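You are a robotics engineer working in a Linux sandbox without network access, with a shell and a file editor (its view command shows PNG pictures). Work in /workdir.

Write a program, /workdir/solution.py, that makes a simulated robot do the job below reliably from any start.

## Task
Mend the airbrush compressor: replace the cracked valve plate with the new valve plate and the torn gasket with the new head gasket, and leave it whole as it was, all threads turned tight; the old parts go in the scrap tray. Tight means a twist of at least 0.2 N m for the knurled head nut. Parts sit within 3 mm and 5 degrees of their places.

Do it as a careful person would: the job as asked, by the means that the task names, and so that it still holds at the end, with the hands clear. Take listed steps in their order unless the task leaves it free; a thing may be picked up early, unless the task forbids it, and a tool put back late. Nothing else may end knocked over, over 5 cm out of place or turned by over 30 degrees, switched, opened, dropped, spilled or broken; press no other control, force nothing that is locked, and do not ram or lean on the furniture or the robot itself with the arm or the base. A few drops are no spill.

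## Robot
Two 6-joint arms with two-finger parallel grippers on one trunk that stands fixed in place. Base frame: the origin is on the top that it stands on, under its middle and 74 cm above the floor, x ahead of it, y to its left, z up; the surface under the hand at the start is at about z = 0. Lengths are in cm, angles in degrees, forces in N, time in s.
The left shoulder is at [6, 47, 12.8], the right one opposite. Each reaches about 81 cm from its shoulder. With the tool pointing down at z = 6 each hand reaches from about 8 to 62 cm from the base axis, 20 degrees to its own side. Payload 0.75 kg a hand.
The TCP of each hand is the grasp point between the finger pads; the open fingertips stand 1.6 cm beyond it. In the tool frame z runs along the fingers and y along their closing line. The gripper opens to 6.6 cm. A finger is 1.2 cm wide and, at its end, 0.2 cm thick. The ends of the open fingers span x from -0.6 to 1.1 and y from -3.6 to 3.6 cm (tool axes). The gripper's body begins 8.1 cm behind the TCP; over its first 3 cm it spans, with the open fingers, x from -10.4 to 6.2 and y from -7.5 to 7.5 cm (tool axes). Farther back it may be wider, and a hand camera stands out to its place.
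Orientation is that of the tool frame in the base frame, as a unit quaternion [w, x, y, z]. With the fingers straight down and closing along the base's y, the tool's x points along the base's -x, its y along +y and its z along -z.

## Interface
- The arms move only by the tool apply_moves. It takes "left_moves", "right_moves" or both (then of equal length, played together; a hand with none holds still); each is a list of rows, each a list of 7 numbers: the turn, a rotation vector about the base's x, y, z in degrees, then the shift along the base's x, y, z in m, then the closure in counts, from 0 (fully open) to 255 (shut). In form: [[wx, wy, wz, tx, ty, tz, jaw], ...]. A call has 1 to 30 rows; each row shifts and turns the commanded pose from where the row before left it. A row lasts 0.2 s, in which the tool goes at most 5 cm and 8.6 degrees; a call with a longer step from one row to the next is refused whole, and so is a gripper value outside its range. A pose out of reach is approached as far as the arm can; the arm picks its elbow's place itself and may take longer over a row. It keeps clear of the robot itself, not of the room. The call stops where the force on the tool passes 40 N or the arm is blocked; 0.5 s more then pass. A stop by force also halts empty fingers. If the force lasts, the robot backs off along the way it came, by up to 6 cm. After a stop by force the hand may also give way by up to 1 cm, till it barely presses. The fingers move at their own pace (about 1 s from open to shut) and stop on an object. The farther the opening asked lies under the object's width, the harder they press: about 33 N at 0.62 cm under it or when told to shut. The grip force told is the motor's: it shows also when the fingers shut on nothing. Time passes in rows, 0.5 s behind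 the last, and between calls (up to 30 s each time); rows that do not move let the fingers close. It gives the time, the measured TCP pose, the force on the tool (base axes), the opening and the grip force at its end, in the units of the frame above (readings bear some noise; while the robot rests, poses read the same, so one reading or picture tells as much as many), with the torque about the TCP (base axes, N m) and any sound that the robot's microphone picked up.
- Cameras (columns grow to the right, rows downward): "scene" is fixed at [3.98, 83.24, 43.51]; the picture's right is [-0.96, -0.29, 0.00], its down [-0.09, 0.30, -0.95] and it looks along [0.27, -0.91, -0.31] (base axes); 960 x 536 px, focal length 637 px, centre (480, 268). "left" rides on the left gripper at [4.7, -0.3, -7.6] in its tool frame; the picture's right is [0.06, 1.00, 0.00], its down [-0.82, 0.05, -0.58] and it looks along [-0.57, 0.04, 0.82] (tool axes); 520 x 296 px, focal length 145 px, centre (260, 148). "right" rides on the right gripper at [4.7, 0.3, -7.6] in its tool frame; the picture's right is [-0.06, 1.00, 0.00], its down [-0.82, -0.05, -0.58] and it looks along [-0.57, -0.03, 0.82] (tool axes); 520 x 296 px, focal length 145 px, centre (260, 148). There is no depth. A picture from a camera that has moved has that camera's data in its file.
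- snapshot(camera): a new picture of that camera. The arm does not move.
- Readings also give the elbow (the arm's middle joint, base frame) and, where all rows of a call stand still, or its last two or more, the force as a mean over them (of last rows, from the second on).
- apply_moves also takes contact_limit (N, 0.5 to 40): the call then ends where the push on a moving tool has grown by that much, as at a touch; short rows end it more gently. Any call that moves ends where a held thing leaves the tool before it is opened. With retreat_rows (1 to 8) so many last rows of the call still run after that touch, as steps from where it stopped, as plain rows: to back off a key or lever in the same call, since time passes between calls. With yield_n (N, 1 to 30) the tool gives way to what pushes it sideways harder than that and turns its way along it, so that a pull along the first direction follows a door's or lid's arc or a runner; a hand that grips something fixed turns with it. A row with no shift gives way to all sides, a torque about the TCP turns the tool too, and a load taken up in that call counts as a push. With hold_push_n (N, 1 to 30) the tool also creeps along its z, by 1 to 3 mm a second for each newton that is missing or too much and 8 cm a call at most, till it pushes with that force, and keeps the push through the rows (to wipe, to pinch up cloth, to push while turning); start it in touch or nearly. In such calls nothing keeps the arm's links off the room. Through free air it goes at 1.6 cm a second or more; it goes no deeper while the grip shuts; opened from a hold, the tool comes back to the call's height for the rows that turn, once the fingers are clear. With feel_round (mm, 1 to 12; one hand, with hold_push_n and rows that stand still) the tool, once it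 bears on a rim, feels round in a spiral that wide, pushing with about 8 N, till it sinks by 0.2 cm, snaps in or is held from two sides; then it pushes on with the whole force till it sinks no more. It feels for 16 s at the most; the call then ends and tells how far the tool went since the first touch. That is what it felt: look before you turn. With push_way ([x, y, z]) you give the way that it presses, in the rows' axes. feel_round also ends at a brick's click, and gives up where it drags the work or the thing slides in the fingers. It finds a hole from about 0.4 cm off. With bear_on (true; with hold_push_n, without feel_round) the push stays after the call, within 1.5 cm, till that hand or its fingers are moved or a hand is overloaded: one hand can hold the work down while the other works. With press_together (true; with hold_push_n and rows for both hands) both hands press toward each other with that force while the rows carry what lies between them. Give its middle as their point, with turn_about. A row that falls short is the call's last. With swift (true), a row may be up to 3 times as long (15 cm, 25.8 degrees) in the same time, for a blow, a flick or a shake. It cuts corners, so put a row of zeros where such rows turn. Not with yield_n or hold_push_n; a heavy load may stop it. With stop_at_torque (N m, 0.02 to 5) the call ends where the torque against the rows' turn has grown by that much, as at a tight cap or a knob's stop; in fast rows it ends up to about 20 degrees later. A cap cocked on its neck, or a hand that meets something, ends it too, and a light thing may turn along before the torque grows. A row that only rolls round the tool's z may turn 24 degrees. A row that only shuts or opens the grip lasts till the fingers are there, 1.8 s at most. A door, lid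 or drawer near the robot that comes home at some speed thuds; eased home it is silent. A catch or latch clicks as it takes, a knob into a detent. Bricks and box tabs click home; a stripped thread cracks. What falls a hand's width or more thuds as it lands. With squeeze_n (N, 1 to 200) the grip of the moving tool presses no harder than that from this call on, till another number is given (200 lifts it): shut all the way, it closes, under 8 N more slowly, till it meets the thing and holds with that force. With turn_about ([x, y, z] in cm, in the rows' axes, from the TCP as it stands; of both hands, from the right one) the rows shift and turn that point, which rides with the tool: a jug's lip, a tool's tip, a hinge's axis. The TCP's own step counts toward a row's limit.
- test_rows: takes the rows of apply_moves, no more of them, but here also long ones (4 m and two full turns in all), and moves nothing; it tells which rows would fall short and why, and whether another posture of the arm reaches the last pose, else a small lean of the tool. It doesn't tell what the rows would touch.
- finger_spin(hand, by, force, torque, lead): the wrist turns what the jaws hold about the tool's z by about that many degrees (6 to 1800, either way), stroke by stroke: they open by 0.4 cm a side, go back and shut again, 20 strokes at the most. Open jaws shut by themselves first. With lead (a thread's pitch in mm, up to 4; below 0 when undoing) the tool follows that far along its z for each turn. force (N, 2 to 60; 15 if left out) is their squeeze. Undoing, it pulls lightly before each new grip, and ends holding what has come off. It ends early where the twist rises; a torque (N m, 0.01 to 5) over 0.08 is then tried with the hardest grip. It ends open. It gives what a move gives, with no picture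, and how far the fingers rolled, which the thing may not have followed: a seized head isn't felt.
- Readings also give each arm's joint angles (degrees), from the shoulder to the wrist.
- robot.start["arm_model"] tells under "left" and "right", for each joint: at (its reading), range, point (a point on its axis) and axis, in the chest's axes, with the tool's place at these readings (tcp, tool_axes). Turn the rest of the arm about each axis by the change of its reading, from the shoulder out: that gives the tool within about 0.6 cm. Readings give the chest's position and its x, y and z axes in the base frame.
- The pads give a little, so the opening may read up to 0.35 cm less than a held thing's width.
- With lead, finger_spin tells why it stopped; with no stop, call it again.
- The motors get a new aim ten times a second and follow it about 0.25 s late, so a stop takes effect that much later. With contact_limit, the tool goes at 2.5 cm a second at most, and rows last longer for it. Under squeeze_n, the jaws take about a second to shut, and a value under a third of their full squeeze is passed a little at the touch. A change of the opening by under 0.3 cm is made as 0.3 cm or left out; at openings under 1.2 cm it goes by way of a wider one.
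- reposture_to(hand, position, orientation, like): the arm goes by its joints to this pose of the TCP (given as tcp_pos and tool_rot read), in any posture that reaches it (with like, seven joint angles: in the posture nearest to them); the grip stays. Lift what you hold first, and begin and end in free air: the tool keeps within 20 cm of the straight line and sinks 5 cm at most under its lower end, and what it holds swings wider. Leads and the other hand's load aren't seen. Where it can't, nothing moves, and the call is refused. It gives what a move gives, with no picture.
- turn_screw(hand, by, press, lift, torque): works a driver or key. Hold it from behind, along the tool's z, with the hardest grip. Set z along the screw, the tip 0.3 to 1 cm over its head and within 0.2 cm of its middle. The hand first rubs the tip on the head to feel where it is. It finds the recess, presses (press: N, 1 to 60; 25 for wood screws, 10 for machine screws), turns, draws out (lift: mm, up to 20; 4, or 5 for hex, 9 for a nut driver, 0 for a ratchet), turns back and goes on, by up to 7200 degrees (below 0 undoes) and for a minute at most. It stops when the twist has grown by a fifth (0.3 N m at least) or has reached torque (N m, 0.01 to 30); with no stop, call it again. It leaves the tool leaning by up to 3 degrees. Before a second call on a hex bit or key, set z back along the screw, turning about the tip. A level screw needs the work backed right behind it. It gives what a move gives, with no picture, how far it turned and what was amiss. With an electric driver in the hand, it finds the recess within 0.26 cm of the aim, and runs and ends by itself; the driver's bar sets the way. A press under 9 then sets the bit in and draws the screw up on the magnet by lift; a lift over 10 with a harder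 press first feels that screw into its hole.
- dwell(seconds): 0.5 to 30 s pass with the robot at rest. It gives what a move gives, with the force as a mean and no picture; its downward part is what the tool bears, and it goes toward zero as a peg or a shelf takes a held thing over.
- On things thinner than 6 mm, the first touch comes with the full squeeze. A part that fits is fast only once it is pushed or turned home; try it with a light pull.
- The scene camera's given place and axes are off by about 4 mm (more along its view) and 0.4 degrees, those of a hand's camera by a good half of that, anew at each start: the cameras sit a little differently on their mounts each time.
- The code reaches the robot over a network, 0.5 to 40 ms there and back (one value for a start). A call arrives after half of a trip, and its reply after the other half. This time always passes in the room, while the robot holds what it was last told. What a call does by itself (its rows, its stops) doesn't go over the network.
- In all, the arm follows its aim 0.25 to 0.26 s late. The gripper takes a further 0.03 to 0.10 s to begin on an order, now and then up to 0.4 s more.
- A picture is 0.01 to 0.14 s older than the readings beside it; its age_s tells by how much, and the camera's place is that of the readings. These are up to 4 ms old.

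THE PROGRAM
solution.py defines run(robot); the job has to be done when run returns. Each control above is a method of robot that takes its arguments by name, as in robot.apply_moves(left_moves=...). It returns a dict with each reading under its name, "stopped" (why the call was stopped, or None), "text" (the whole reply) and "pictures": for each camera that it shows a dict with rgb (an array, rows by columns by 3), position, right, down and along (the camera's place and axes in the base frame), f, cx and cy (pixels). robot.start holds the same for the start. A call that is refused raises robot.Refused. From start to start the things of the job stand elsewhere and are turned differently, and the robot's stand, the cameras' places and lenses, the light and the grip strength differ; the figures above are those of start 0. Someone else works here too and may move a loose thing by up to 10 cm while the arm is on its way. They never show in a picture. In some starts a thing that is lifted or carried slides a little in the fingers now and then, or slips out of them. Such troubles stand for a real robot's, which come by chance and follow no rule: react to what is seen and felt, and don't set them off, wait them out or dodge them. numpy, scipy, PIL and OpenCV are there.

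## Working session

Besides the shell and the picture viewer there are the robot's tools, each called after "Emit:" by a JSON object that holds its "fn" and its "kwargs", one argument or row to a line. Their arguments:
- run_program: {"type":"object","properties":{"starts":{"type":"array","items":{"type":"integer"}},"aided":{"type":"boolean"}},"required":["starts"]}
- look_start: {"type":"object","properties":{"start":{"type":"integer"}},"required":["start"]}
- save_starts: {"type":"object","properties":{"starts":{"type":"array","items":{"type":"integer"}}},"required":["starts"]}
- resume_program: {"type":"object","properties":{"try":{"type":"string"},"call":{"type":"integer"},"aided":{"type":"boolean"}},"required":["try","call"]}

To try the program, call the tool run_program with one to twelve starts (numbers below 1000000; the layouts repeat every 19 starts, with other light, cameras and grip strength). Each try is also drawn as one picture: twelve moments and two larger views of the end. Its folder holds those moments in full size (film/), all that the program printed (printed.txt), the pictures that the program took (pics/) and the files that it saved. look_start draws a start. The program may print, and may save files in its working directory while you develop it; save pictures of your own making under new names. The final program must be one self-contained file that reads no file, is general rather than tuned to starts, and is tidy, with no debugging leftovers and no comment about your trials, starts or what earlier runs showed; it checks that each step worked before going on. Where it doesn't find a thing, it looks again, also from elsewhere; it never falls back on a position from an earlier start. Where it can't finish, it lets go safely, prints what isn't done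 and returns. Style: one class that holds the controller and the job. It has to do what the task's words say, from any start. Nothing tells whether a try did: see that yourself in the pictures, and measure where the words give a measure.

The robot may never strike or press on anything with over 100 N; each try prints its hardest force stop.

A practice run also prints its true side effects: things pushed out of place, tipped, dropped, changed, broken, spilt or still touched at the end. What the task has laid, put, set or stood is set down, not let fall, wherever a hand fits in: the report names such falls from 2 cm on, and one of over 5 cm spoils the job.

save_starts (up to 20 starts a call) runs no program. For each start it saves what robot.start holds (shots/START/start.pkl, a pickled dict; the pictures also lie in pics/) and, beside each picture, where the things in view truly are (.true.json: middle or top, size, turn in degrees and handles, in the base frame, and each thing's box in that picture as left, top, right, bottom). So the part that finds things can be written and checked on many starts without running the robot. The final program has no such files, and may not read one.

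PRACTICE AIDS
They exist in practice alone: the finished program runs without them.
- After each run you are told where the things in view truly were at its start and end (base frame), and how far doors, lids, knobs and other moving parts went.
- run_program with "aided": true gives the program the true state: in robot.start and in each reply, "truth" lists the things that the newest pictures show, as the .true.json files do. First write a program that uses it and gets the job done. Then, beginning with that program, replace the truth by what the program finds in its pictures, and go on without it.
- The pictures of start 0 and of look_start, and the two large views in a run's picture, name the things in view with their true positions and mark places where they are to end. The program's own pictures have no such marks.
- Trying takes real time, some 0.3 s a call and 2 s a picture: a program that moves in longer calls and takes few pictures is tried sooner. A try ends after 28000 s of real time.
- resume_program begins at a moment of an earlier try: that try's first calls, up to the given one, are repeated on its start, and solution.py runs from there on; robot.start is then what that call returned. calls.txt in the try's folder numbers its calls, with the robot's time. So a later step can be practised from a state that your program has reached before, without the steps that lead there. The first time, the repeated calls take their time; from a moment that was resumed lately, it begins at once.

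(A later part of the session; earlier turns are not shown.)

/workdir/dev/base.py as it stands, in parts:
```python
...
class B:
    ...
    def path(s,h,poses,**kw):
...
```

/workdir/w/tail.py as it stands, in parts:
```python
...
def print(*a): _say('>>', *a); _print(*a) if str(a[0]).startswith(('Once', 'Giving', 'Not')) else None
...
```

Emit:
{"fn": "run_program", "kwargs": {
  "starts": [200,201,202,203,204,205,206,207,208,209,210,213]
}}

```text
start 200: the program ran to its end; ended at 1580 s after 1425 calls; force stops 0; side effects: none; picture: runs/033_start200/film.png
truly, at the start (base frame, cm): airbrush compressor middle [28.7, 9.3, 9.5], turned -81.0 degrees; valve plate middle [29.2, 37.3, 2.0], turned -93.0 degrees; head gasket middle [38.8, 36.8, 1.9], turned -93.0 degrees; cylinder head middle [30.2, 9.5, 14.2], turned -81.0 degrees; head cover middle [30.2, 9.5, 15.9], turned -81.0 degrees; spacer sleeve middle [29.7, 12.6, 16.9], turned -81.0 degrees; spacer sleeve middle [30.7, 6.5, 16.9], turned -81.0 degrees; knurled head nut middle [29.7, 12.6, 18.1], turned -81.0 degrees; knurled head nut middle [30.7, 6.5, 18.1], turned -81.0 degrees; cracked valve plate middle [30.2, 9.5, 12.2], turned -81.0 degrees; torn gasket middle [30.2, 9.5, 12.8], turned -81.0 degrees; scrap tray inside top [30.6, -19.0, 0.4], turned -78.0 degrees; polishing cloth middle [33.8, -42.4, 1.7], its own corners [[34.6, -43.3, 0.1], [39.1, -33.9, 0.1], [36.4, -35.2, 3.4], [26.4, -55.6, 0.1]], 26% lying open; spares board middle [34.0, 37.0, 0.8], turned -93.0 degrees; folded t-shirt middle [14.1, -70.3, 3.1], turned -89.0 degrees; folded t-shirt middle [14.9, -69.8, 1.0], turned -91.0 degrees
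truly, at the end (base frame, cm): airbrush compressor middle [28.7, 9.3, 9.5], turned -81.0 degrees; valve plate middle [30.2, 9.6, 12.2], turned -81.0 degrees; head gasket middle [30.2, 9.5, 12.8], turned -81.0 degrees; cylinder head middle [30.1, 9.6, 14.2], turned -81.0 degrees; head cover middle [30.1, 9.6, 15.9], turned -81.0 degrees; spacer sleeve middle [29.6, 12.6, 16.9], turned -79.0 degrees; spacer sleeve middle [30.6, 6.6, 16.9], turned -82.0 degrees; knurled head nut middle [29.7, 12.6, 18.1], turned 131.0 degrees; knurled head nut middle [30.7, 6.5, 18.1], turned -148.0 degrees; cracked valve plate middle [33.5, -18.9, 0.8], turned -78.0 degrees; torn gasket middle [27.0, -20.0, 0.7], turned -78.0 degrees; scrap tray inside top [30.2, -19.1, 0.4], turned -78.0 degrees; polishing cloth middle [33.8, -42.4, 1.7], its own corners [[34.6, -43.3, 0.1], [39.1, -33.9, 0.1], [36.4, -35.2, 3.4], [26.4, -55.6, 0.1]], 26% lying open; spares board middle [33.7, 37.1, 0.8], turned -93.0 degrees; scrap tray middle [30.2, -19.1, 1.3], turned -78.0 degrees; folded t-shirt middle [14.1, -70.3, 3.1], turned -89.0 degrees
Done: look round.
Done: take the first nut off.
Done: take the second nut off.
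Done: take the first sleeve off.
Done: take the second sleeve off.
Done: take the head cover off.
Done: take the cylinder head off.
Done: scrap the torn gasket.
Done: scrap the cracked plate.
Done: fit the valve plate.
Done: fit the head gasket.
Done: fit the cylinder head.
Done: fit the head cover.
Done: fit the first sleeve.
Done: fit the second sleeve.
Done: screw the first nut tight.
Done: screw the second nut tight.

start 201: the program ran to its end; ended at 1478 s after 1278 calls; force stops 0; side effects: none; picture: runs/033_start201/film.png
truly, at the start (base frame, cm): airbrush compressor middle [25.4, 0.9, 9.5], turned -52.0 degrees; valve plate middle [29.4, 28.8, 2.0], turned -106.0 degrees; head gasket middle [38.6, 26.1, 1.9], turned -106.0 degrees; cylinder head middle [26.5, 1.8, 14.2], turned -52.0 degrees; head cover middle [26.5, 1.8, 15.9], turned -52.0 degrees; spacer sleeve middle [24.6, 4.3, 16.9], turned -52.0 degrees; spacer sleeve middle [28.5, -0.6, 16.9], turned -52.0 degrees; knurled head nut middle [24.6, 4.3, 18.1], turned -52.0 degrees; knurled head nut middle [28.5, -0.6, 18.1], turned -52.0 degrees; cracked valve plate middle [26.5, 1.8, 12.2], turned -52.0 degrees; torn gasket middle [26.5, 1.8, 12.8], turned -52.0 degrees; scrap tray inside top [31.4, -30.0, 0.4], turned -101.0 degrees; spares board middle [34.0, 27.5, 0.8], turned -106.0 degrees; scrap tray middle [31.4, -30.0, 1.3], turned -101.0 degrees; compressor leaflet middle [60.6, -1.1, 13.3], turned -84.0 degrees
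truly, at the end (base frame, cm): airbrush compressor middle [25.4, 0.9, 9.5], turned -52.0 degrees; valve plate middle [26.5, 1.9, 12.2], turned -52.0 degrees; head gasket middle [26.5, 1.9, 12.8], turned -52.0 degrees; cylinder head middle [26.5, 1.9, 14.2], turned -52.0 degrees; head cover middle [26.5, 1.8, 15.9], turned -53.0 degrees; spacer sleeve middle [24.6, 4.3, 16.9], turned -132.0 degrees; spacer sleeve middle [28.4, -0.7, 16.9], turned -48.0 degrees; knurled head nut middle [24.6, 4.3, 18.1], turned -167.0 degrees; knurled head nut middle [28.5, -0.6, 18.1], turned -100.0 degrees; cracked valve plate middle [28.3, -29.4, 0.8], turned 78.0 degrees; torn gasket middle [34.4, -30.8, 0.7], turned 78.0 degrees; scrap tray inside top [31.7, -30.1, 0.4], turned -101.0 degrees; polishing cloth middle [33.8, -52.4, 1.7], its own corners [[34.7, -53.3, 0.1], [39.2, -43.8, 0.1], [36.4, -45.2, 3.4], [26.4, -65.6, 0.1]], 26% lying open; scrap tray middle [31.7, -30.1, 1.3], turned -101.0 degrees; spares board middle [33.8, 27.7, 0.8], turned -106.0 degrees
Done: look round.
Done: take the first nut off.
Done: take the second nut off.
Done: take the first sleeve off.
Done: take the second sleeve off.
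Done: take the head cover off.
Done: take the cylinder head off.
Done: scrap the torn gasket.
Done: scrap the cracked plate.
Done: fit the valve plate.
Done: fit the head gasket.
Done: fit the cylinder head.
Done: fit the head cover.
Done: fit the first sleeve.
Done: fit the second sleeve.
Done: screw the first nut tight.
Done: screw the second nut tight.

start 202: the program ran to its end; ended at 1568 s after 1345 calls; force stops 0; side effects: none; picture: runs/033_start202/film.png
truly, at the start (base frame, cm): airbrush compressor middle [25.1, -0.5, 9.5], turned -116.0 degrees; valve plate middle [28.3, 26.1, 2.0], turned -73.0 degrees; head gasket middle [37.5, 28.9, 1.9], turned -73.0 degrees; cylinder head middle [26.4, -1.2, 14.2], turned -116.0 degrees; head cover middle [26.4, -1.2, 15.9], turned -116.0 degrees; spacer sleeve middle [27.8, 1.6, 16.9], turned -116.0 degrees; spacer sleeve middle [25.1, -3.9, 16.9], turned -116.0 degrees; knurled head nut middle [27.8, 1.6, 18.1], turned -116.0 degrees; knurled head nut middle [25.1, -3.9, 18.1], turned -116.0 degrees; cracked valve plate middle [26.4, -1.2, 12.2], turned -116.0 degrees; torn gasket middle [26.4, -1.2, 12.8], turned -116.0 degrees; scrap tray inside top [35.2, -30.1, 0.4], turned -68.0 degrees; spares board middle [32.9, 27.5, 0.8], turned -73.0 degrees; scrap tray middle [35.2, -30.1, 1.3], turned -68.0 degrees; compressor leaflet middle [61.9, -1.8, 13.3], turned -88.0 degrees
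truly, at the end (base frame, cm): airbrush compressor middle [25.1, -0.5, 9.5], turned -116.0 degrees; valve plate middle [26.4, -1.1, 12.2], turned -116.0 degrees; head gasket middle [26.4, -1.1, 12.8], turned -116.0 degrees; cylinder head middle [26.3, -1.2, 14.2], turned -117.0 degrees; head cover middle [26.5, -1.3, 15.9], turned -116.0 degrees; spacer sleeve middle [27.7, 1.7, 16.9], turned -120.0 degrees; spacer sleeve middle [25.0, -4.0, 16.9], turned -45.0 degrees; knurled head nut middle [27.8, 1.6, 18.1], turned -166.0 degrees; knurled head nut middle [25.1, -3.9, 18.1], turned 175.0 degrees; cracked valve plate middle [38.0, -28.5, 0.8], turned -68.0 degrees; torn gasket middle [31.5, -31.4, 0.7], turned -68.0 degrees; scrap tray inside top [34.9, -30.1, 0.4], turned -68.0 degrees; polishing cloth middle [33.8, -52.4, 1.7], its own corners [[34.7, -53.3, 0.1], [39.2, -43.8, 0.1], [36.4, -45.2, 3.4], [26.4, -65.6, 0.1]], 26% lying open; scrap tray middle [34.9, -30.1, 1.3], turned -68.0 degrees; spares board middle [32.9, 27.5, 0.8], turned -73.0 degrees
Done: look round.
Done: take the first nut off.
Done: take the second nut off.
Done: take the first sleeve off.
Done: take the second sleeve off.
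Done: take the head cover off.
Done: take the cylinder head off.
Done: scrap the torn gasket.
Done: scrap the cracked plate.
Done: fit the valve plate.
Done: fit the head gasket.
Done: fit the cylinder head.
Done: fit the head cover.
Done: fit the first sleeve.
Done: fit the second sleeve.
Done: screw the first nut tight.
Done: screw the second nut tight.

start 203: the program ran to its end; ended at 1561 s after 1400 calls; force stops 0; side effects: none; picture: runs/033_start203/film.png
truly, at the start (base frame, cm): airbrush compressor middle [36.9, -4.4, 9.5], turned -96.0 degrees; valve plate middle [27.8, 20.6, 2.0], turned -98.0 degrees; head gasket middle [37.3, 19.2, 1.9], turned -98.0 degrees; cylinder head middle [38.4, -4.6, 14.2], turned -96.0 degrees; head cover middle [38.4, -4.6, 15.9], turned -96.0 degrees; spacer sleeve middle [38.7, -1.5, 16.9], turned -96.0 degrees; spacer sleeve middle [38.1, -7.7, 16.9], turned -96.0 degrees; knurled head nut middle [38.7, -1.5, 18.1], turned -96.0 degrees; knurled head nut middle [38.1, -7.7, 18.1], turned -96.0 degrees; cracked valve plate middle [38.4, -4.6, 12.2], turned -96.0 degrees; torn gasket middle [38.4, -4.6, 12.8], turned -96.0 degrees; scrap tray inside top [34.1, -32.4, 0.4], turned -104.0 degrees; scrap tray middle [34.1, -32.4, 1.3], turned -104.0 degrees; spares board middle [32.5, 19.9, 0.8], turned -98.0 degrees; compressor leaflet middle [60.6, -6.6, 13.3], turned -94.0 degrees
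truly, at the end (base frame, cm): airbrush compressor middle [36.9, -4.5, 9.5], turned -96.0 degrees; valve plate middle [38.3, -4.7, 12.2], turned -95.0 degrees; head gasket middle [38.3, -4.7, 12.8], turned -95.0 degrees; cylinder head middle [38.3, -4.7, 14.2], turned -96.0 degrees; head cover middle [38.3, -4.7, 15.9], turned -96.0 degrees; spacer sleeve middle [38.6, -1.5, 16.9], turned -104.0 degrees; spacer sleeve middle [38.0, -7.7, 16.9], turned -76.0 degrees; knurled head nut middle [38.7, -1.5, 18.1], turned -101.0 degrees; knurled head nut middle [38.1, -7.7, 18.1], turned 172.0 degrees; cracked valve plate middle [31.3, -31.8, 0.8], turned 75.0 degrees; torn gasket middle [37.3, -33.4, 0.7], turned 75.0 degrees; scrap tray inside top [34.9, -32.6, 0.4], turned -105.0 degrees; polishing cloth middle [33.8, -57.4, 1.7], its own corners [[34.7, -58.3, 0.1], [39.2, -48.8, 0.1], [36.4, -50.2, 3.4], [26.4, -70.6, 0.1]], 26% lying open; scrap tray middle [34.9, -32.6, 1.3], turned -105.0 degrees; spares board middle [32.4, 20.0, 0.8], turned -98.0 degrees
Done: look round.
Done: take the first nut off.
Done: take the second nut off.
Done: take the first sleeve off.
Done: take the second sleeve off.
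Done: take the head cover off.
Done: take the cylinder head off.
Done: scrap the torn gasket.
Done: scrap the cracked plate.
Done: fit the valve plate.
Done: fit the head gasket.
Done: fit the cylinder head.
Done: fit the head cover.
Done: fit the first sleeve.
Done: fit the second sleeve.
Done: screw the first nut tight.
Done: screw the second nut tight.

start 204: the program ran to its end; ended at 1624 s after 1428 calls; force stops 0; side effects: none; picture: runs/033_start204/film.png
truly, at the start (base frame, cm): airbrush compressor middle [29.5, -3.3, 9.5], turned -89.0 degrees; valve plate middle [28.9, 22.0, 2.0], turned -84.0 degrees; head gasket middle [38.5, 23.0, 1.9], turned -84.0 degrees; cylinder head middle [31.0, -3.2, 14.2], turned -89.0 degrees; head cover middle [31.0, -3.2, 15.9], turned -89.0 degrees; knurled head nut middle [30.9, -0.1, 18.1], turned -89.0 degrees; knurled head nut middle [31.1, -6.3, 18.1], turned -89.0 degrees; cracked valve plate middle [31.0, -3.2, 12.2], turned -89.0 degrees; torn gasket middle [31.0, -3.2, 12.8], turned -89.0 degrees; scrap tray inside top [34.3, -33.9, 0.4], turned -81.0 degrees; scrap tray middle [34.3, -33.9, 1.3], turned -81.0 degrees; spares board middle [33.7, 22.5, 0.8], turned -84.0 degrees
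truly, at the end (base frame, cm): airbrush compressor middle [29.5, -3.3, 9.5], turned -89.0 degrees; valve plate middle [30.9, -3.2, 12.2], turned -89.0 degrees; head gasket middle [30.9, -3.2, 12.8], turned -88.0 degrees; cylinder head middle [30.9, -3.2, 14.2], turned -89.0 degrees; head cover middle [30.9, -3.3, 15.9], turned -89.0 degrees; spacer sleeve middle [30.9, -0.1, 16.9], turned -94.0 degrees; knurled head nut middle [30.9, -0.1, 18.1], turned 152.0 degrees; knurled head nut middle [31.1, -6.3, 18.1], turned -56.0 degrees; cracked valve plate middle [37.0, -33.7, 0.8], turned -81.0 degrees; torn gasket middle [30.4, -34.7, 0.7], turned -82.0 degrees; scrap tray inside top [33.5, -34.1, 0.4], turned -81.0 degrees; scrap tray middle [33.5, -34.1, 1.3], turned -81.0 degrees; polishing cloth middle [33.8, -57.4, 1.7], its own corners [[34.7, -58.3, 0.1], [39.2, -48.8, 0.1], [36.4, -50.2, 3.4], [26.4, -70.6, 0.1]], 26% lying open; spares board middle [33.4, 22.6, 0.8], turned -84.0 degrees
Done: look round.
Done: take the first nut off.
Done: take the second nut off.
Done: take the first sleeve off.
Done: take the second sleeve off.
Done: take the head cover off.
Done: take the cylinder head off.
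Done: scrap the torn gasket.
Done: scrap the cracked plate.
Done: fit the valve plate.
Done: fit the head gasket.
Once more: the cylinder head is not seen.
Done: fit the cylinder head.
Done: fit the head cover.
Done: fit the first sleeve.
Done: fit the second sleeve.
Done: screw the first nut tight.
Done: screw the second nut tight.

start 205: the program ran to its end; ended at 1637 s after 1461 calls; force stops 0; side effects: none; picture: runs/033_start205/film.png
truly, at the start (base frame, cm): airbrush compressor middle [30.3, 6.1, 9.5], turned -34.0 degrees; valve plate middle [27.2, 31.2, 2.0], turned -76.0 degrees; head gasket middle [36.5, 33.5, 1.9], turned -76.0 degrees; cylinder head middle [31.1, 7.4, 14.2], turned -34.0 degrees; head cover middle [31.1, 7.4, 15.9], turned -34.0 degrees; spacer sleeve middle [28.5, 9.1, 16.9], turned -34.0 degrees; spacer sleeve middle [33.7, 5.6, 16.9], turned -34.0 degrees; knurled head nut middle [28.5, 9.1, 18.1], turned -34.0 degrees; knurled head nut middle [33.7, 5.6, 18.1], turned -34.0 degrees; cracked valve plate middle [31.1, 7.4, 12.2], turned -34.0 degrees; torn gasket middle [31.1, 7.4, 12.8], turned -34.0 degrees; scrap tray inside top [31.8, -24.3, 0.4], turned -110.0 degrees; polishing cloth middle [33.8, -47.4, 1.7], its own corners [[34.6, -48.3, 0.1], [39.1, -38.9, 0.1], [36.4, -40.2, 3.4], [26.4, -60.6, 0.1]], 26% lying open; spares board middle [31.8, 32.4, 0.8], turned -76.0 degrees; scrap tray middle [31.8, -24.3, 1.3], turned -110.0 degrees; folded t-shirt middle [14.1, -75.3, 3.1], turned -89.0 degrees
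truly, at the end (base frame, cm): airbrush compressor middle [30.2, 6.1, 9.5], turned -34.0 degrees; valve plate middle [31.1, 7.4, 12.2], turned -33.0 degrees; head gasket middle [31.1, 7.4, 12.8], turned -34.0 degrees; cylinder head middle [31.1, 7.5, 14.2], turned -34.0 degrees; head cover middle [31.1, 7.5, 15.9], turned -34.0 degrees; spacer sleeve middle [28.5, 9.2, 16.9], turned -36.0 degrees; spacer sleeve middle [33.6, 5.7, 16.9], turned -34.0 degrees; knurled head nut middle [28.5, 9.1, 18.1], turned -59.0 degrees; knurled head nut middle [33.7, 5.7, 18.1], turned -114.0 degrees; cracked valve plate middle [28.0, -23.3, 0.8], turned 70.0 degrees; torn gasket middle [34.2, -25.4, 0.7], turned 70.0 degrees; scrap tray inside top [31.5, -24.2, 0.4], turned -110.0 degrees; polishing cloth middle [33.8, -47.4, 1.7], its own corners [[34.6, -48.3, 0.1], [39.1, -38.9, 0.1], [36.4, -40.2, 3.4], [26.4, -60.6, 0.1]], 26% lying open; spares board middle [31.5, 32.5, 0.8], turned -76.0 degrees; scrap tray middle [31.5, -24.2, 1.3], turned -110.0 degrees; folded t-shirt middle [14.1, -75.3, 3.1], turned -89.0 degrees
Done: look round.
Done: take the first nut off.
Done: take the second nut off.
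Done: take the first sleeve off.
Done: take the second sleeve off.
Done: take the head cover off.
Done: take the cylinder head off.
Done: scrap the torn gasket.
Done: scrap the cracked plate.
Done: fit the valve plate.
Done: fit the head gasket.
Done: fit the cylinder head.
Done: fit the head cover.
Done: fit the first sleeve.
Done: fit the second sleeve.
Once more: the first nut has slipped out of the fingers.
Done: screw the first nut tight.
Done: screw the second nut tight.

start 206: the program ran to its end; ended at 1463 s after 1298 calls; force stops 0; side effects: none; picture: runs/033_start206/film.png
truly, at the start (base frame, cm): airbrush compressor middle [24.1, 1.4, 9.5], turned -127.0 degrees; valve plate middle [23.7, 27.3, 2.0], turned -96.0 degrees; head gasket middle [33.2, 26.3, 1.9], turned -96.0 degrees; cylinder head middle [25.3, 0.4, 14.2], turned -127.0 degrees; head cover middle [25.3, 0.4, 15.9], turned -127.0 degrees; knurled head nut middle [27.2, 2.9, 18.1], turned -127.0 degrees; knurled head nut middle [23.5, -2.0, 18.1], turned -127.0 degrees; cracked valve plate middle [25.3, 0.4, 12.2], turned -127.0 degrees; torn gasket middle [25.3, 0.4, 12.8], turned -127.0 degrees; scrap tray inside top [29.9, -30.4, 0.4], turned -116.0 degrees; spares board middle [28.4, 26.8, 0.8], turned -96.0 degrees; scrap tray middle [29.9, -30.4, 1.3], turned -116.0 degrees; compressor leaflet middle [55.7, -0.5, 13.3], turned -89.0 degrees
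truly, at the end (base frame, cm): airbrush compressor middle [24.1, 1.4, 9.5], turned -127.0 degrees; head gasket middle [25.3, 0.6, 12.8], turned -127.0 degrees; cylinder head middle [25.3, 0.5, 14.2], turned -127.0 degrees; head cover middle [25.3, 0.5, 15.9], turned -127.0 degrees; spacer sleeve middle [23.4, -2.1, 16.9], turned 137.0 degrees; knurled head nut middle [27.2, 2.9, 18.1], turned -173.0 degrees; knurled head nut middle [23.5, -2.0, 18.1], turned 178.0 degrees; cracked valve plate middle [32.4, -31.9, 0.8], turned -116.0 degrees; torn gasket middle [26.5, -29.0, 0.7], turned -116.0 degrees; scrap tray inside top [29.4, -30.2, 0.4], turned -116.0 degrees; polishing cloth middle [28.8, -52.4, 1.7], its own corners [[29.6, -53.3, 0.1], [34.1, -43.9, 0.1], [31.4, -45.2, 3.4], [21.4, -65.6, 0.1]], 26% lying open; scrap tray middle [29.4, -30.2, 1.3], turned -116.0 degrees; spares board middle [28.2, 26.9, 0.8], turned -96.0 degrees
Done: look round.
Done: take the first nut off.
Done: take the second nut off.
Done: take the first sleeve off.
Done: take the second sleeve off.
Done: take the head cover off.
Done: take the cylinder head off.
Done: scrap the torn gasket.
Done: scrap the cracked plate.
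Done: fit the valve plate.
Done: fit the head gasket.
Done: fit the cylinder head.
Done: fit the head cover.
Done: fit the first sleeve.
Done: fit the second sleeve.
Done: screw the first nut tight.
Done: screw the second nut tight.

start 207: the program ran to its end; ended at 1464 s after 1279 calls; force stops 0; side effects: none; picture: runs/033_start207/film.png
truly, at the start (base frame, cm): airbrush compressor middle [28.1, 3.6, 9.5], turned -129.0 degrees; valve plate middle [27.8, 30.5, 2.0], turned -82.0 degrees; head gasket middle [37.3, 31.9, 1.9], turned -82.0 degrees; cylinder head middle [29.2, 2.7, 14.2], turned -129.0 degrees; head cover middle [29.2, 2.7, 15.9], turned -129.0 degrees; spacer sleeve middle [31.2, 5.1, 16.9], turned -129.0 degrees; spacer sleeve middle [27.2, 0.3, 16.9], turned -129.0 degrees; knurled head nut middle [31.2, 5.1, 18.1], turned -129.0 degrees; knurled head nut middle [27.2, 0.3, 18.1], turned -129.0 degrees; cracked valve plate middle [29.2, 2.7, 12.2], turned -129.0 degrees; torn gasket middle [29.2, 2.7, 12.8], turned -129.0 degrees; scrap tray inside top [33.5, -24.6, 0.4], turned -87.0 degrees; spares board middle [32.6, 31.2, 0.8], turned -82.0 degrees; scrap tray middle [33.5, -24.6, 1.3], turned -87.0 degrees; compressor leaflet middle [62.0, 5.3, 13.3], turned -93.0 degrees
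truly, at the end (base frame, cm): airbrush compressor middle [28.0, 3.6, 9.5], turned -129.0 degrees; valve plate middle [29.3, 2.7, 12.2], turned -129.0 degrees; head gasket middle [29.3, 2.7, 12.8], turned -129.0 degrees; cylinder head middle [29.3, 2.7, 14.2], turned -129.0 degrees; head cover middle [29.3, 2.7, 15.9], turned -130.0 degrees; spacer sleeve middle [31.2, 5.0, 16.9], turned -126.0 degrees; spacer sleeve middle [27.3, 0.3, 16.9], turned -131.0 degrees; knurled head nut middle [31.2, 5.1, 18.1], turned 134.0 degrees; knurled head nut middle [27.2, 0.3, 18.1], turned -115.0 degrees; cracked valve plate middle [29.6, -24.5, 0.8], turned 94.0 degrees; torn gasket middle [35.9, -24.7, 0.7], turned 92.0 degrees; scrap tray inside top [32.9, -24.7, 0.4], turned -87.0 degrees; polishing cloth middle [33.8, -47.4, 1.7], its own corners [[34.6, -48.3, 0.1], [39.1, -38.9, 0.1], [36.4, -40.2, 3.4], [26.4, -60.6, 0.1]], 26% lying open; spares board middle [32.4, 31.3, 0.8], turned -82.0 degrees; scrap tray middle [32.9, -24.7, 1.3], turned -87.0 degrees; folded t-shirt middle [14.1, -75.3, 3.1], turned -89.0 degrees
Done: look round.
Done: take the first nut off.
Done: take the second nut off.
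Done: take the first sleeve off.
Done: take the second sleeve off.
Done: take the head cover off.
Done: take the cylinder head off.
Done: scrap the torn gasket.
Done: scrap the cracked plate.
Done: fit the valve plate.
Done: fit the head gasket.
Done: fit the cylinder head.
Done: fit the head cover.
Done: fit the first sleeve.
Done: fit the second sleeve.
Done: screw the first nut tight.
Done: screw the second nut tight.

start 208: the program ran to its end; ended at 1633 s after 1451 calls; force stops 0; side effects: none; picture: runs/033_start208/film.png
truly, at the start (base frame, cm): airbrush compressor middle [27.0, 7.5, 9.5], turned -98.0 degrees; valve plate middle [29.4, 32.2, 2.0], turned -88.0 degrees; head gasket middle [39.0, 32.6, 1.9], turned -88.0 degrees; cylinder head middle [28.5, 7.3, 14.2], turned -98.0 degrees; head cover middle [28.5, 7.3, 15.9], turned -98.0 degrees; spacer sleeve middle [28.9, 10.3, 16.9], turned -98.0 degrees; spacer sleeve middle [28.1, 4.2, 16.9], turned -98.0 degrees; knurled head nut middle [28.9, 10.3, 18.1], turned -98.0 degrees; knurled head nut middle [28.1, 4.2, 18.1], turned -98.0 degrees; cracked valve plate middle [28.5, 7.3, 12.2], turned -98.0 degrees; torn gasket middle [28.5, 7.3, 12.8], turned -98.0 degrees; scrap tray inside top [31.3, -24.2, 0.4], turned -118.0 degrees; polishing cloth middle [33.8, -47.4, 1.7], its own corners [[34.6, -48.3, 0.1], [39.1, -38.9, 0.1], [36.4, -40.2, 3.4], [26.4, -60.6, 0.1]], 26% lying open; spares board middle [34.2, 32.4, 0.8], turned -88.0 degrees; scrap tray middle [31.3, -24.2, 1.3], turned -118.0 degrees; compressor leaflet middle [62.4, 6.1, 13.3], turned -88.0 degrees
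truly, at the end (base frame, cm): airbrush compressor middle [27.0, 7.5, 9.5], turned -98.0 degrees; valve plate middle [28.5, 7.4, 12.2], turned -98.0 degrees; head gasket middle [28.5, 7.4, 12.8], turned -98.0 degrees; cylinder head middle [28.5, 7.4, 14.2], turned -97.0 degrees; head cover middle [28.4, 7.4, 15.9], turned -98.0 degrees; spacer sleeve middle [28.8, 10.4, 16.9], turned -107.0 degrees; spacer sleeve middle [28.0, 4.2, 16.9], turned -75.0 degrees; knurled head nut middle [28.9, 10.4, 18.1], turned -174.0 degrees; knurled head nut middle [28.1, 4.2, 18.1], turned -116.0 degrees; cracked valve plate middle [27.6, -22.8, 0.8], turned 62.0 degrees; torn gasket middle [33.4, -25.9, 0.7], turned 62.0 degrees; scrap tray inside top [31.2, -24.3, 0.4], turned -118.0 degrees; polishing cloth middle [33.8, -47.4, 1.7], its own corners [[34.6, -48.3, 0.1], [39.1, -38.9, 0.1], [36.4, -40.2, 3.4], [26.4, -60.6, 0.1]], 26% lying open; spares board middle [34.0, 32.5, 0.8], turned -88.0 degrees; scrap tray middle [31.2, -24.3, 1.3], turned -118.0 degrees; folded t-shirt middle [14.1, -75.3, 3.1], turned -89.0 degrees
Done: look round.
Done: take the first nut off.
Done: take the second nut off.
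Done: take the first sleeve off.
Done: take the second sleeve off.
Done: take the head cover off.
Done: take the cylinder head off.
Done: scrap the torn gasket.
Done: scrap the cracked plate.
Done: fit the valve plate.
Done: fit the head gasket.
Done: fit the cylinder head.
Done: fit the head cover.
Done: fit the first sleeve.
Done: fit the second sleeve.
Done: screw the first nut tight.
Once more: the second nut has moved.
Done: screw the second nut tight.

start 209: the program ran to its end; ended at 1503 s after 1323 calls; force stops 0; side effects: none; picture: runs/033_start209/film.png
truly, at the start (base frame, cm): airbrush compressor middle [27.9, 3.1, 9.5], turned -106.0 degrees; valve plate middle [28.7, 27.9, 2.0], turned -94.0 degrees; head gasket middle [38.3, 27.3, 1.9], turned -94.0 degrees; cylinder head middle [29.3, 2.7, 14.2], turned -106.0 degrees; head cover middle [29.3, 2.7, 15.9], turned -106.0 degrees; spacer sleeve middle [30.2, 5.6, 16.9], turned -106.0 degrees; spacer sleeve middle [28.5, -0.3, 16.9], turned -106.0 degrees; knurled head nut middle [30.2, 5.6, 18.1], turned -106.0 degrees; knurled head nut middle [28.5, -0.3, 18.1], turned -106.0 degrees; cracked valve plate middle [29.3, 2.7, 12.2], turned -106.0 degrees; torn gasket middle [29.3, 2.7, 12.8], turned -106.0 degrees; scrap tray inside top [35.2, -29.5, 0.4], turned -111.0 degrees; polishing cloth middle [33.8, -52.4, 1.7], its own corners [[34.6, -53.3, 0.1], [39.1, -43.9, 0.1], [36.4, -45.2, 3.4], [26.4, -65.6, 0.1]], 26% lying open; scrap tray middle [35.2, -29.5, 1.3], turned -111.0 degrees; spares board middle [33.5, 27.6, 0.8], turned -94.0 degrees; compressor leaflet middle [62.6, 0.0, 13.3], turned -90.0 degrees
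truly, at the end (base frame, cm): airbrush compressor middle [27.9, 3.1, 9.5], turned -106.0 degrees; valve plate middle [29.3, 2.6, 12.2], turned -106.0 degrees; head gasket middle [29.3, 2.6, 12.8], turned -106.0 degrees; cylinder head middle [29.3, 2.6, 14.2], turned -105.0 degrees; head cover middle [29.3, 2.7, 15.9], turned -106.0 degrees; spacer sleeve middle [30.2, 5.7, 16.9], turned -110.0 degrees; spacer sleeve middle [28.4, -0.2, 16.9], turned -37.0 degrees; knurled head nut middle [30.2, 5.6, 18.1], turned -26.0 degrees; knurled head nut middle [28.4, -0.3, 18.1], turned -161.0 degrees; cracked valve plate middle [31.7, -28.1, 0.8], turned 69.0 degrees; torn gasket middle [38.0, -30.6, 0.7], turned 69.0 degrees; scrap tray inside top [35.0, -29.5, 0.4], turned -111.0 degrees; polishing cloth middle [33.8, -52.4, 1.7], its own corners [[34.6, -53.3, 0.1], [39.1, -43.9, 0.1], [36.4, -45.2, 3.4], [26.4, -65.6, 0.1]], 26% lying open; scrap tray middle [35.0, -29.5, 1.3], turned -111.0 degrees; spares board middle [33.3, 27.8, 0.8], turned -94.0 degrees
Done: look round.
Done: take the first nut off.
Done: take the second nut off.
Done: take the first sleeve off.
Done: take the second sleeve off.
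Done: take the head cover off.
Done: take the cylinder head off.
Done: scrap the torn gasket.
Done: scrap the cracked plate.
Done: fit the valve plate.
Done: fit the head gasket.
Done: fit the cylinder head.
Done: fit the head cover.
Done: fit the first sleeve.
Done: fit the second sleeve.
Done: screw the first nut tight.
Done: screw the second nut tight.

start 210: the program ran to its end; ended at 1500 s after 1353 calls; force stops 0; side effects: none; picture: runs/033_start210/film.png
truly, at the start (base frame, cm): airbrush compressor middle [22.2, -2.4, 9.5], turned -121.0 degrees; valve plate middle [28.2, 26.8, 2.0], turned -80.0 degrees; head gasket middle [37.6, 28.5, 1.9], turned -80.0 degrees; cylinder head middle [23.4, -3.1, 14.2], turned -121.0 degrees; head cover middle [23.4, -3.1, 15.9], turned -121.0 degrees; spacer sleeve middle [25.0, -0.5, 16.9], turned -121.0 degrees; spacer sleeve middle [21.9, -5.8, 16.9], turned -121.0 degrees; knurled head nut middle [25.0, -0.5, 18.1], turned -121.0 degrees; knurled head nut middle [21.9, -5.8, 18.1], turned -121.0 degrees; cracked valve plate middle [23.4, -3.1, 12.2], turned -121.0 degrees; torn gasket middle [23.4, -3.1, 12.8], turned -121.0 degrees; scrap tray inside top [33.6, -28.1, 0.4], turned -87.0 degrees; scrap tray middle [33.6, -28.1, 1.3], turned -87.0 degrees; spares board middle [32.9, 27.7, 0.8], turned -80.0 degrees
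truly, at the end (base frame, cm): airbrush compressor middle [22.2, -2.4, 9.5], turned -121.0 degrees; valve plate middle [23.4, -3.1, 12.2], turned -121.0 degrees; head gasket middle [23.4, -3.1, 12.8], turned -121.0 degrees; cylinder head middle [23.4, -3.2, 14.2], turned -120.0 degrees; head cover middle [23.4, -3.2, 15.9], turned -120.0 degrees; spacer sleeve middle [25.0, -0.6, 16.9], turned -86.0 degrees; spacer sleeve middle [21.8, -5.7, 16.9], turned 130.0 degrees; knurled head nut middle [25.0, -0.5, 18.1], turned -80.0 degrees; knurled head nut middle [21.9, -5.8, 18.1], turned -139.0 degrees; cracked valve plate middle [36.2, -28.0, 0.8], turned -87.0 degrees; torn gasket middle [29.6, -28.6, 0.7], turned -87.0 degrees; scrap tray inside top [32.8, -28.2, 0.4], turned -88.0 degrees; polishing cloth middle [33.8, -52.4, 1.7], its own corners [[34.6, -53.3, 0.1], [39.1, -43.9, 0.1], [36.4, -45.2, 3.4], [26.4, -65.6, 0.1]], 26% lying open; scrap tray middle [32.8, -28.2, 1.3], turned -88.0 degrees; spares board middle [32.5, 27.8, 0.8], turned -80.0 degrees
Done: look round.
Done: take the first nut off.
Done: take the second nut off.
Done: take the first sleeve off.
Done: take the second sleeve off.
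Done: take the head cover off.
Done: take the cylinder head off.
Done: scrap the torn gasket.
Done: scrap the cracked plate.
Done: fit the valve plate.
Done: fit the head gasket.
Done: fit the cylinder head.
Done: fit the head cover.
Done: fit the first sleeve.
Done: fit the second sleeve.
Done: screw the first nut tight.
Done: screw the second nut tight.

start 213: the program ran to its end; ended at 1727 s after 1566 calls; force stops 0; side effects: none; picture: runs/033_start213/film.png
truly, at the start (base frame, cm): airbrush compressor middle [37.6, -6.1, 9.5], turned -96.0 degrees; valve plate middle [28.2, 21.4, 2.0], turned -103.0 degrees; head gasket middle [37.5, 19.3, 1.9], turned -103.0 degrees; cylinder head middle [39.1, -6.3, 14.2], turned -96.0 degrees; head cover middle [39.1, -6.3, 15.9], turned -96.0 degrees; spacer sleeve middle [39.4, -3.2, 16.9], turned -96.0 degrees; knurled head nut middle [39.4, -3.2, 18.1], turned -96.0 degrees; knurled head nut middle [38.7, -9.4, 18.1], turned -96.0 degrees; cracked valve plate middle [39.1, -6.3, 12.2], turned -96.0 degrees; torn gasket middle [39.1, -6.3, 12.8], turned -96.0 degrees; scrap tray inside top [29.7, -32.2, 0.4], turned -94.0 degrees; scrap tray middle [29.7, -32.2, 1.3], turned -94.0 degrees; spares board middle [32.9, 20.4, 0.8], turned -103.0 degrees; compressor leaflet middle [62.1, -4.2, 13.3], turned -89.0 degrees
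truly, at the end (base frame, cm): airbrush compressor middle [37.0, -6.2, 9.5], turned -94.0 degrees; valve plate middle [38.4, -6.4, 12.2], turned -94.0 degrees; head gasket middle [38.4, -6.4, 12.8], turned -94.0 degrees; cylinder head middle [38.5, -6.3, 14.2], turned -94.0 degrees; head cover middle [38.4, -6.4, 15.9], turned -94.0 degrees; spacer sleeve middle [38.7, -3.2, 16.9], turned -104.0 degrees; spacer sleeve middle [38.3, -9.4, 16.9], turned -62.0 degrees; knurled head nut middle [38.7, -3.2, 18.1], turned -115.0 degrees; knurled head nut middle [38.3, -9.4, 18.1], turned -169.0 degrees; cracked valve plate middle [25.9, -31.7, 0.8], turned 87.0 degrees; torn gasket middle [32.9, -32.5, 0.7], turned 86.0 degrees; scrap tray inside top [29.7, -32.2, 0.4], turned -94.0 degrees; polishing cloth middle [33.8, -57.4, 1.7], its own corners [[34.7, -58.3, 0.1], [39.2, -48.8, 0.1], [36.4, -50.2, 3.4], [26.4, -70.6, 0.1]], 26% lying open; scrap tray middle [29.7, -32.2, 1.3], turned -94.0 degrees; spares board middle [32.7, 20.6, 0.8], turned -102.0 degrees
Done: look round.
Done: take the first nut off.
Done: take the second nut off.
Done: take the first sleeve off.
Done: take the second sleeve off.
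Done: take the head cover off.
Done: take the cylinder head off.
Once more: the torn gasket has slipped out of the fingers.
Done: scrap the torn gasket.
Done: scrap the cracked plate.
Done: fit the valve plate.
Done: fit the head gasket.
Done: fit the cylinder head.
Done: fit the head cover.
Done: fit the first sleeve.
Done: fit the second sleeve.
Done: screw the first nut tight.
Done: screw the second nut tight.
```

```bash
cd /workdir; ls runs/033_start206 runs/033_start206/film; ls runs/033_start206/pics | tail -5; tail -25 runs/033_start206/calls.txt | cut -c1-300; cat runs/033_start206/printed.txt | tail -5
```

```text
runs/033_start206:
calls.txt
film
film.png
pics
printed.txt
solution.py

runs/033_start206/film:
00_0s.png
01_53s.png
02_90s.png
03_153s.png
04_246s.png
05_338s.png
06_517s.png
07_672s.png
08_827s.png
09_1018s.png
10_1191s.png
11_1463s.png
955_left.png
957_left.json
957_left.png
961_left.json
961_left.png
1274 1434.3 s apply_moves
1275 1435.0 s apply_moves
1276 1435.7 s apply_moves
1277 1436.4 s apply_moves
1278 1437.3 s apply_moves
1279 1440.7 s apply_moves
1280 1442.4 s apply_moves
1281 1443.2 s apply_moves
1282 1444.0 s apply_moves
1283 1444.7 s apply_moves
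1284 1445.5 s apply_moves
1285 1446.2 s apply_moves
1286 1446.9 s apply_moves
1287 1447.6 s apply_moves
1288 1448.3 s apply_moves
1289 1449.1 s apply_moves
1290 1449.8 s apply_moves
1291 1450.7 s apply_moves
1292 1451.6 s apply_moves
1293 1452.5 s apply_moves
1294 1453.5 s apply_moves
1295 1453.5 s snapshot
1296 1460.4 s apply_moves
1297 1462.3 s apply_moves
1298 1463.0 s reposture_to
Done: fit the head cover.
Done: fit the first sleeve.
Done: fit the second sleeve.
Done: screw the first nut tight.
Done: screw the second nut tight.
```

View /workdir/runs/033_start206/film.png

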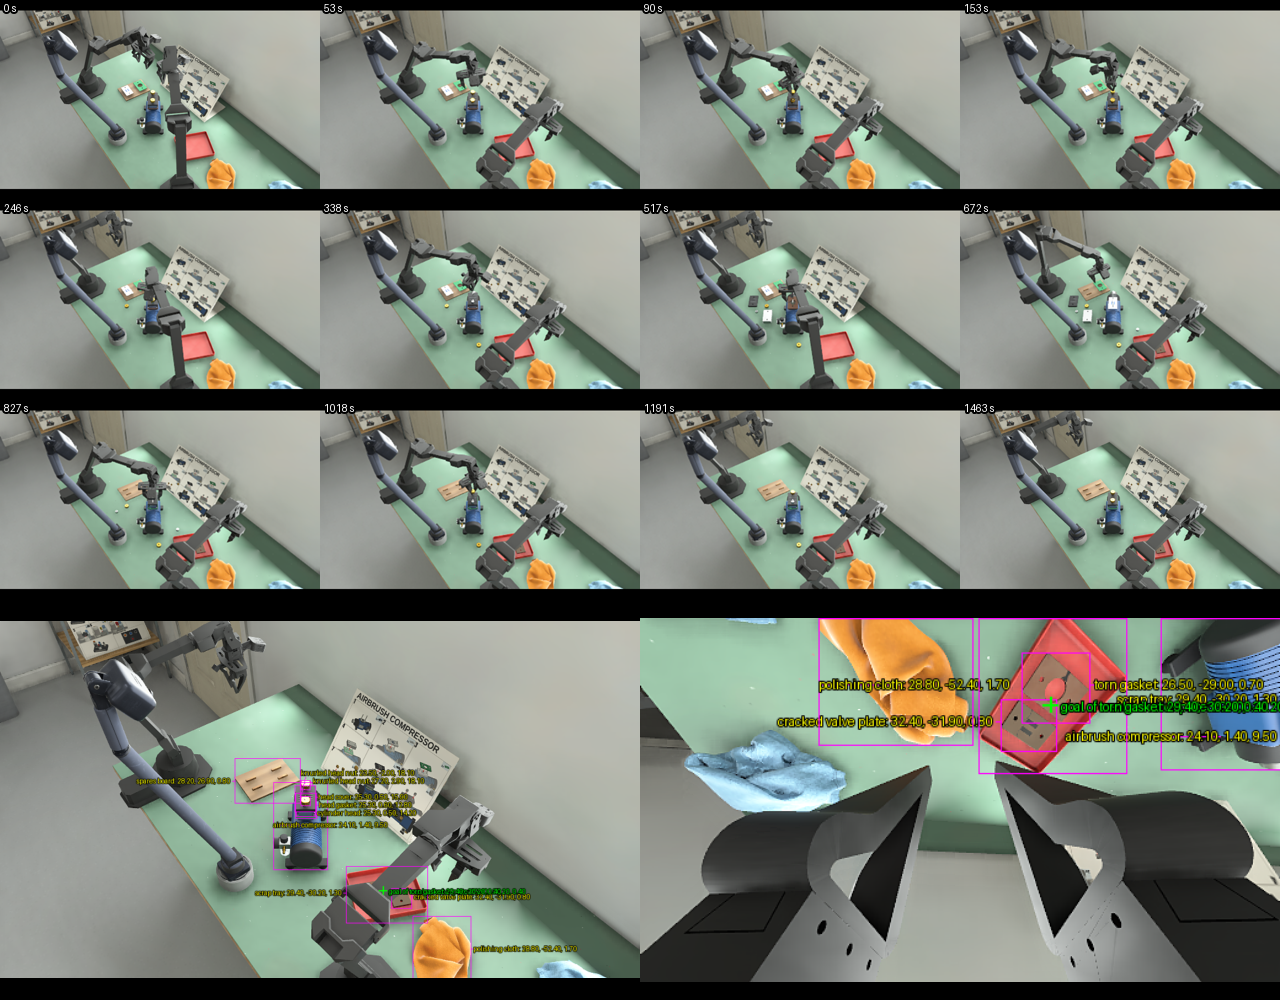

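```bash
cd /workdir; cat > w/last.py <<'E'
import sys, glob, os, re, cv2, numpy as np
rows=[]
for run in sys.argv[1:]:
    files=sorted(glob.glob(f'runs/{run}/pics/*_left.png')+glob.glob(f'runs/{run}/pics/*_right.png'), key=lambda f:int(os.path.basename(f).split('_')[0]))
    print(run, len(files), [os.path.basename(f) for f in files[-34:]])
E
python3 w/last.py 033_start204 033_start206; cat w/mk.py; cat w/tail.py
```

```text
033_start204 151 ['916_right.png', '921_right.png', '925_right.png', '941_right.png', '946_right.png', '950_right.png', '985_right.png', '987_right.png', '995_right.png', '1005_right.png', '1007_right.png', '1015_right.png', '1019_right.png', '1044_right.png', '1046_right.png', '1054_right.png', '1065_right.png', '1067_right.png', '1071_right.png', '1073_right.png', '1097_right.png', '1099_right.png', '1106_right.png', '1266_right.png', '1270_right.png', '1278_right.png', '1288_right.png', '1290_right.png', '1295_right.png', '1298_right.png', '1318_right.png', '1320_right.png', '1324_right.png', '1489_right.png']
033_start206 135 ['814_left.png', '819_left.png', '821_left.png', '846_left.png', '850_right.png', '858_right.png', '869_right.png', '871_right.png', '878_right.png', '881_right.png', '904_right.png', '908_left.png', '916_left.png', '928_left.png', '930_left.png', '935_left.png', '938_left.png', '955_left.png', '957_left.png', '961_left.png', '1118_left.png', '1123_right.png', '1131_right.png', '1141_right.png', '1143_right.png', '1149_right.png', '1154_right.png', '1168_right.png', '1172_right.png', '1176_right.png', '1197_right.png', '1199_right.png', '1204_right.png', '1358_right.png']
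"""mk.py [run first [last]] | mk.py - 0 last | mk.py final"""
import sys,pickle,base64,zlib
a=sys.argv[1:]; src=open('/workdir/w/core.py').read()
if a[:1]!=['final']:
    first=int(a[1]) if len(a)>1 else 0; last=int(a[2]) if len(a)>2 else 99; call=0; state=''
    if a and a[0]!='-':
        L=pickle.load(open(f'/workdir/runs/{a[0]}/log.pkl','rb')); call,mem=(int(a[3]),L['shots'][int(a[3])]['mem']) if len(a)>3 else L['marks'][first]; mem={k:v for k,v in mem.items() if k not in ('rng','done','old','ms','ct')}; state=base64.b64encode(zlib.compress(pickle.dumps(mem))).decode(); print('resume',a[0],'call',call)
    src+=open('/workdir/w/tail.py').read()+f'\nFIRST,LAST,CALL,STATE={first},{last},{call},"{state}"\n'
open('/workdir/solution.py','w').write(src); compile(src,'s','exec')


# ======================= development harness =======================
import pickle as _pk, copy as _cp, traceback as _tb, base64 as _b64, time as _tm, zlib as _zl
np.set_printoptions(precision=2, suppress=True, linewidth=200)
class _Rob:
    def __init__(s, r, n):
        s.r = r; s.n = n; s.start = r.start; s.Refused = r.Refused; s.truth = r.start.get('truth'); s.log = []; s.known = {}; s.tw = []
    def __getattr__(s, k):
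        def call(**kw):
            r = getattr(s.r, k)(**kw); s.n += 1
            if 'truth' in r: s.truth = r['truth']
            s.log.append((s.n, k, kw, {a: b for a, b in r.items() if a != 'pictures'}))
            if k != 'snapshot' and (r.get('stopped') or 'heard' in r['text'] or 'short' in r['text']):
                _say('REPLY', s.n, r.get('stopped'), [l for l in r['text'].split('\n') if 'heard' in l or 'short' in l])
            return r
        return call
_out = open('trace.txt', 'w')
def _say(*a): _out.write(' '.join(map(str, a)) + '\n'); _out.flush()
_print = print
def print(*a): _say('>>', *a); _print(*a) if str(a[0]).startswith(('Once', 'Giving', 'Not')) else None
_TN = {'cracked plate': 'cracked valve plate', 'first sleeve': 'spacer sleeve', 'second sleeve': 'spacer sleeve', 'first nut': 'knurled head nut', 'second nut': 'knurled head nut'}
class Dev(Mender):
    ms = []
    def mem(s): return _cp.deepcopy({k: v for k, v in s.__dict__.items() if k not in ('robot', 'reading', 'shots', 'marks')} | {'reading': {a: b for a, b in s.reading.items() if a not in ('pictures', 'truth', 'text')}})
    def look(s, hand):
        m = s.mem(); p = super().look(hand); s.shots[s.robot.n] = dict(mem=m, truth=s.robot.truth, hand=hand); p['n'] = s.robot.n; p['truth'] = s.robot.truth
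        return p
    def develop(s, hand, shot):
        s.shots[-s.robot.n] = {k: v for k, v in shot.items() if k != 'rgb'}; return super().develop(hand, shot)
    def fit(s, *a):
        r = super().fit(*a); s.ms.append(round(float(r[0]), 2)); return r
    def err(s, name, truth):
        if not truth or (name != 'compressor' and name not in s.things): return ''
        P = s.where(name); C = s.where('compressor')
        if name == 'compressor':
            t = [t for t in truth if t['name'] == 'airbrush compressor']
            if t: s.ct = flat(*t[0]['centre'][:2], t[0]['yaw']) @ flat(0, 1.48)
            return 'off %s' % twist_of(inv(s.ct) @ C)[[0, 1, 5]] if t else ''
        c = moved(P, (0, 0, PARTS[name].height / 2)); t = [t for t in truth if t['name'] == _TN.get(name, name)]
        if not t: return 'no truth'
        t = min(t, key=lambda t: norm(np.array(t['centre']) - c))
        if getattr(s, 'ct', None) is not None: c = moved(s.ct @ inv(C), c)
        return 'ERR %s true %s yaw %s tilt %s' % (c - t['centre'], t['centre'], t['yaw'], t['tilt'])
    def sight(s, picture, name, span=10):
        s.ms = []; b = s.where(name); ok = super().sight(picture, name, span)
        _say('  sight', picture.get('n'), name, s.things[name][0] if name in s.things else '', bool(ok), max(s.ms, default=0), len(s.ms), 'chg', twist_of(inv(b) @ s.where(name)), s.err(name, picture.get('truth')) if ok else '')
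        return ok
    def search(s, pictures, name, *a):
        s.ms = []; ok = super().search(pictures, name, *a)
        _say('  search', pictures[-1].get('n'), name, bool(ok), max(s.ms, default=0), len(s.ms), twist_of(s.where(name)) if ok else '', s.err(name, pictures[-1].get('truth')) if ok else '')
        return ok
    def attitude(s, pictures, name, guess):
        r = super().attitude(pictures, name, guess); s.att = r[0]; return r
    def identify(s, pictures, name, guess):
        ok = super().identify(pictures, name, guess)
        _say('  identify', pictures[-1].get('n'), name, ok, '%.2f' % s.att, 'guess', guess[:3, 3], *((s.things[name][0], 'tilt %.0f' % tilt_of(s.where(name)), 'axis %.0f' % bearing(s.where(name)[:, 2]), s.err(name, pictures[-1].get('truth'))) if ok else ()))
        return ok
    def lower(s, hand, goal, until, *a, **k):
        n = s.robot.n; h = super().lower(hand, goal, until, *a, **k); d = s.tool(hand)
        _say('  lower', s.robot.n, 'calls', s.robot.n - n, 'until %.2f got %.2f' % (until, h), 'miss', d[:2, 3] - goal[:2, 3], turn_of(d @ inv(goal)), 'F', s.reading[hand + '_wrist_force'])
        return h
    def lift(s, hand, by, *a):
        n = s.robot.n; b = s.tool(hand); ok = super().lift(hand, by, *a)
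        _say('  lift', s.robot.n, 'calls', s.robot.n - n, ok, s.tool(hand)[:3, 3] - b[:3, 3], 'F', s.reading[hand + '_wrist_force'])
        return ok
    def travel(s, hand, goal, *a):
        super().travel(hand, goal, *a); d = s.tool(hand)
        _say('  travel', s.robot.n, hand, s.stance(hand, goal), 'miss', d[:3, 3] - goal[:3, 3], turn_of(d @ inv(goal)))
    def shut(s, hand, name, *a):
        try: super().shut(hand, name, *a)
        finally: _say('  shut', s.robot.n, name, s.reading[hand + '_grip_width'], s.reading[hand + '_finger_force'])
    def twist(s, hand):
        v = super().twist(hand); s.robot.tw.append('%.2f/%.2f' % (v, s.reading[hand + '_grip_width'])); return v
    def stroke(s, hand, name, friction, *a):
        p = s.tool(hand)[:3, 3]
        try: return super().stroke(hand, name, friction, *a)
        finally: _say('  stroke', s.robot.n, 'at', p, 'friction %.2f wound %.0f' % (friction, s.wound[name]), *s.robot.tw); s.robot.tw = []
    def settle(s, hand, goal, *a):
        n = s.robot.n; b = s.tool(hand); super().settle(hand, goal, *a)
        if s.robot.n > n: _say('  settle', s.robot.n, 'calls', s.robot.n - n, b[:2, 3] - goal[:2, 3], s.tool(hand)[:2, 3] - goal[:2, 3], 'dz %.2f' % (s.tool(hand) - b)[2, 3])
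    def route(s, name, errand):
        t = _tm.process_time(); r = super().route(name, errand)
        if not r: _say(' route', name, errand, 'NONE'); return r
        hand, (hold, a, b), leg = r
        _say(' route', name, errand, hand, leg, 'lean %.0f' % tilt_of(hold @ DOWN), 'to', b[:3, 3], '%.0f' % bearing(b[:, 0]), 'tip %.0f' % tilt_of(b), 'cpu %.1f' % (_tm.process_time() - t)); return r
    def steps(s):
        out = []
        for k, st in list(enumerate(super().steps()))[FIRST:LAST]:
            def go(*a, k=k, st=st):
                s.marks.setdefault(k, (s.robot.n, s.mem())); _say('STEP', k, st[0], 'call', s.robot.n, 'time', s.reading['time'])
                try: st[1](*a)
                finally: s.dump()
            out.append((st[0], go, *st[2:]))
        return out
    def dump(s): _pk.dump(dict(marks=s.marks, shots=s.shots, log=s.robot.log), open('log.pkl', 'wb'))
def run(robot):
    rob = _Rob(robot, CALL)
    if STATE:
        m = Dev.__new__(Dev); m.__dict__.update(_pk.loads(_zl.decompress(_b64.b64decode(STATE)))); m.robot = rob
    else: m = Dev(rob)
    m.shots = {}; m.marks = {}
    try: m.mend()
    except Exception: _say(_tb.format_exc()); _print(_tb.format_exc()[-700:])
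    _say('END', rob.n, m.reading['time'], m.state); m.dump(); _print('END', rob.n, m.reading['time'], 'last step', max(m.marks, default=-1))
```

```bash
cd /workdir; python3 - <<'E'
import cv2, numpy as np
sel={'033_start204':['1044_right','1046_right','1054_right','1318_right','1489_right'],'033_start206':['814_left','846_left','904_right','908_left','1358_right']}
rows=[]
for r,fs in sel.items():
    row=[]
    for f in fs:
        im=cv2.imread(f'runs/{r}/pics/{f}.png')[20:240,150:370]
        im=cv2.resize(im,(380,380),interpolation=cv2.INTER_CUBIC); cv2.putText(im,r[-3:]+' '+f,(4,16),0,.55,(0,0,255),2); row.append(im)
    rows.append(np.hstack(row))
cv2.imwrite('m.png',np.vstack(rows))
E
```

```text
(no output)
```

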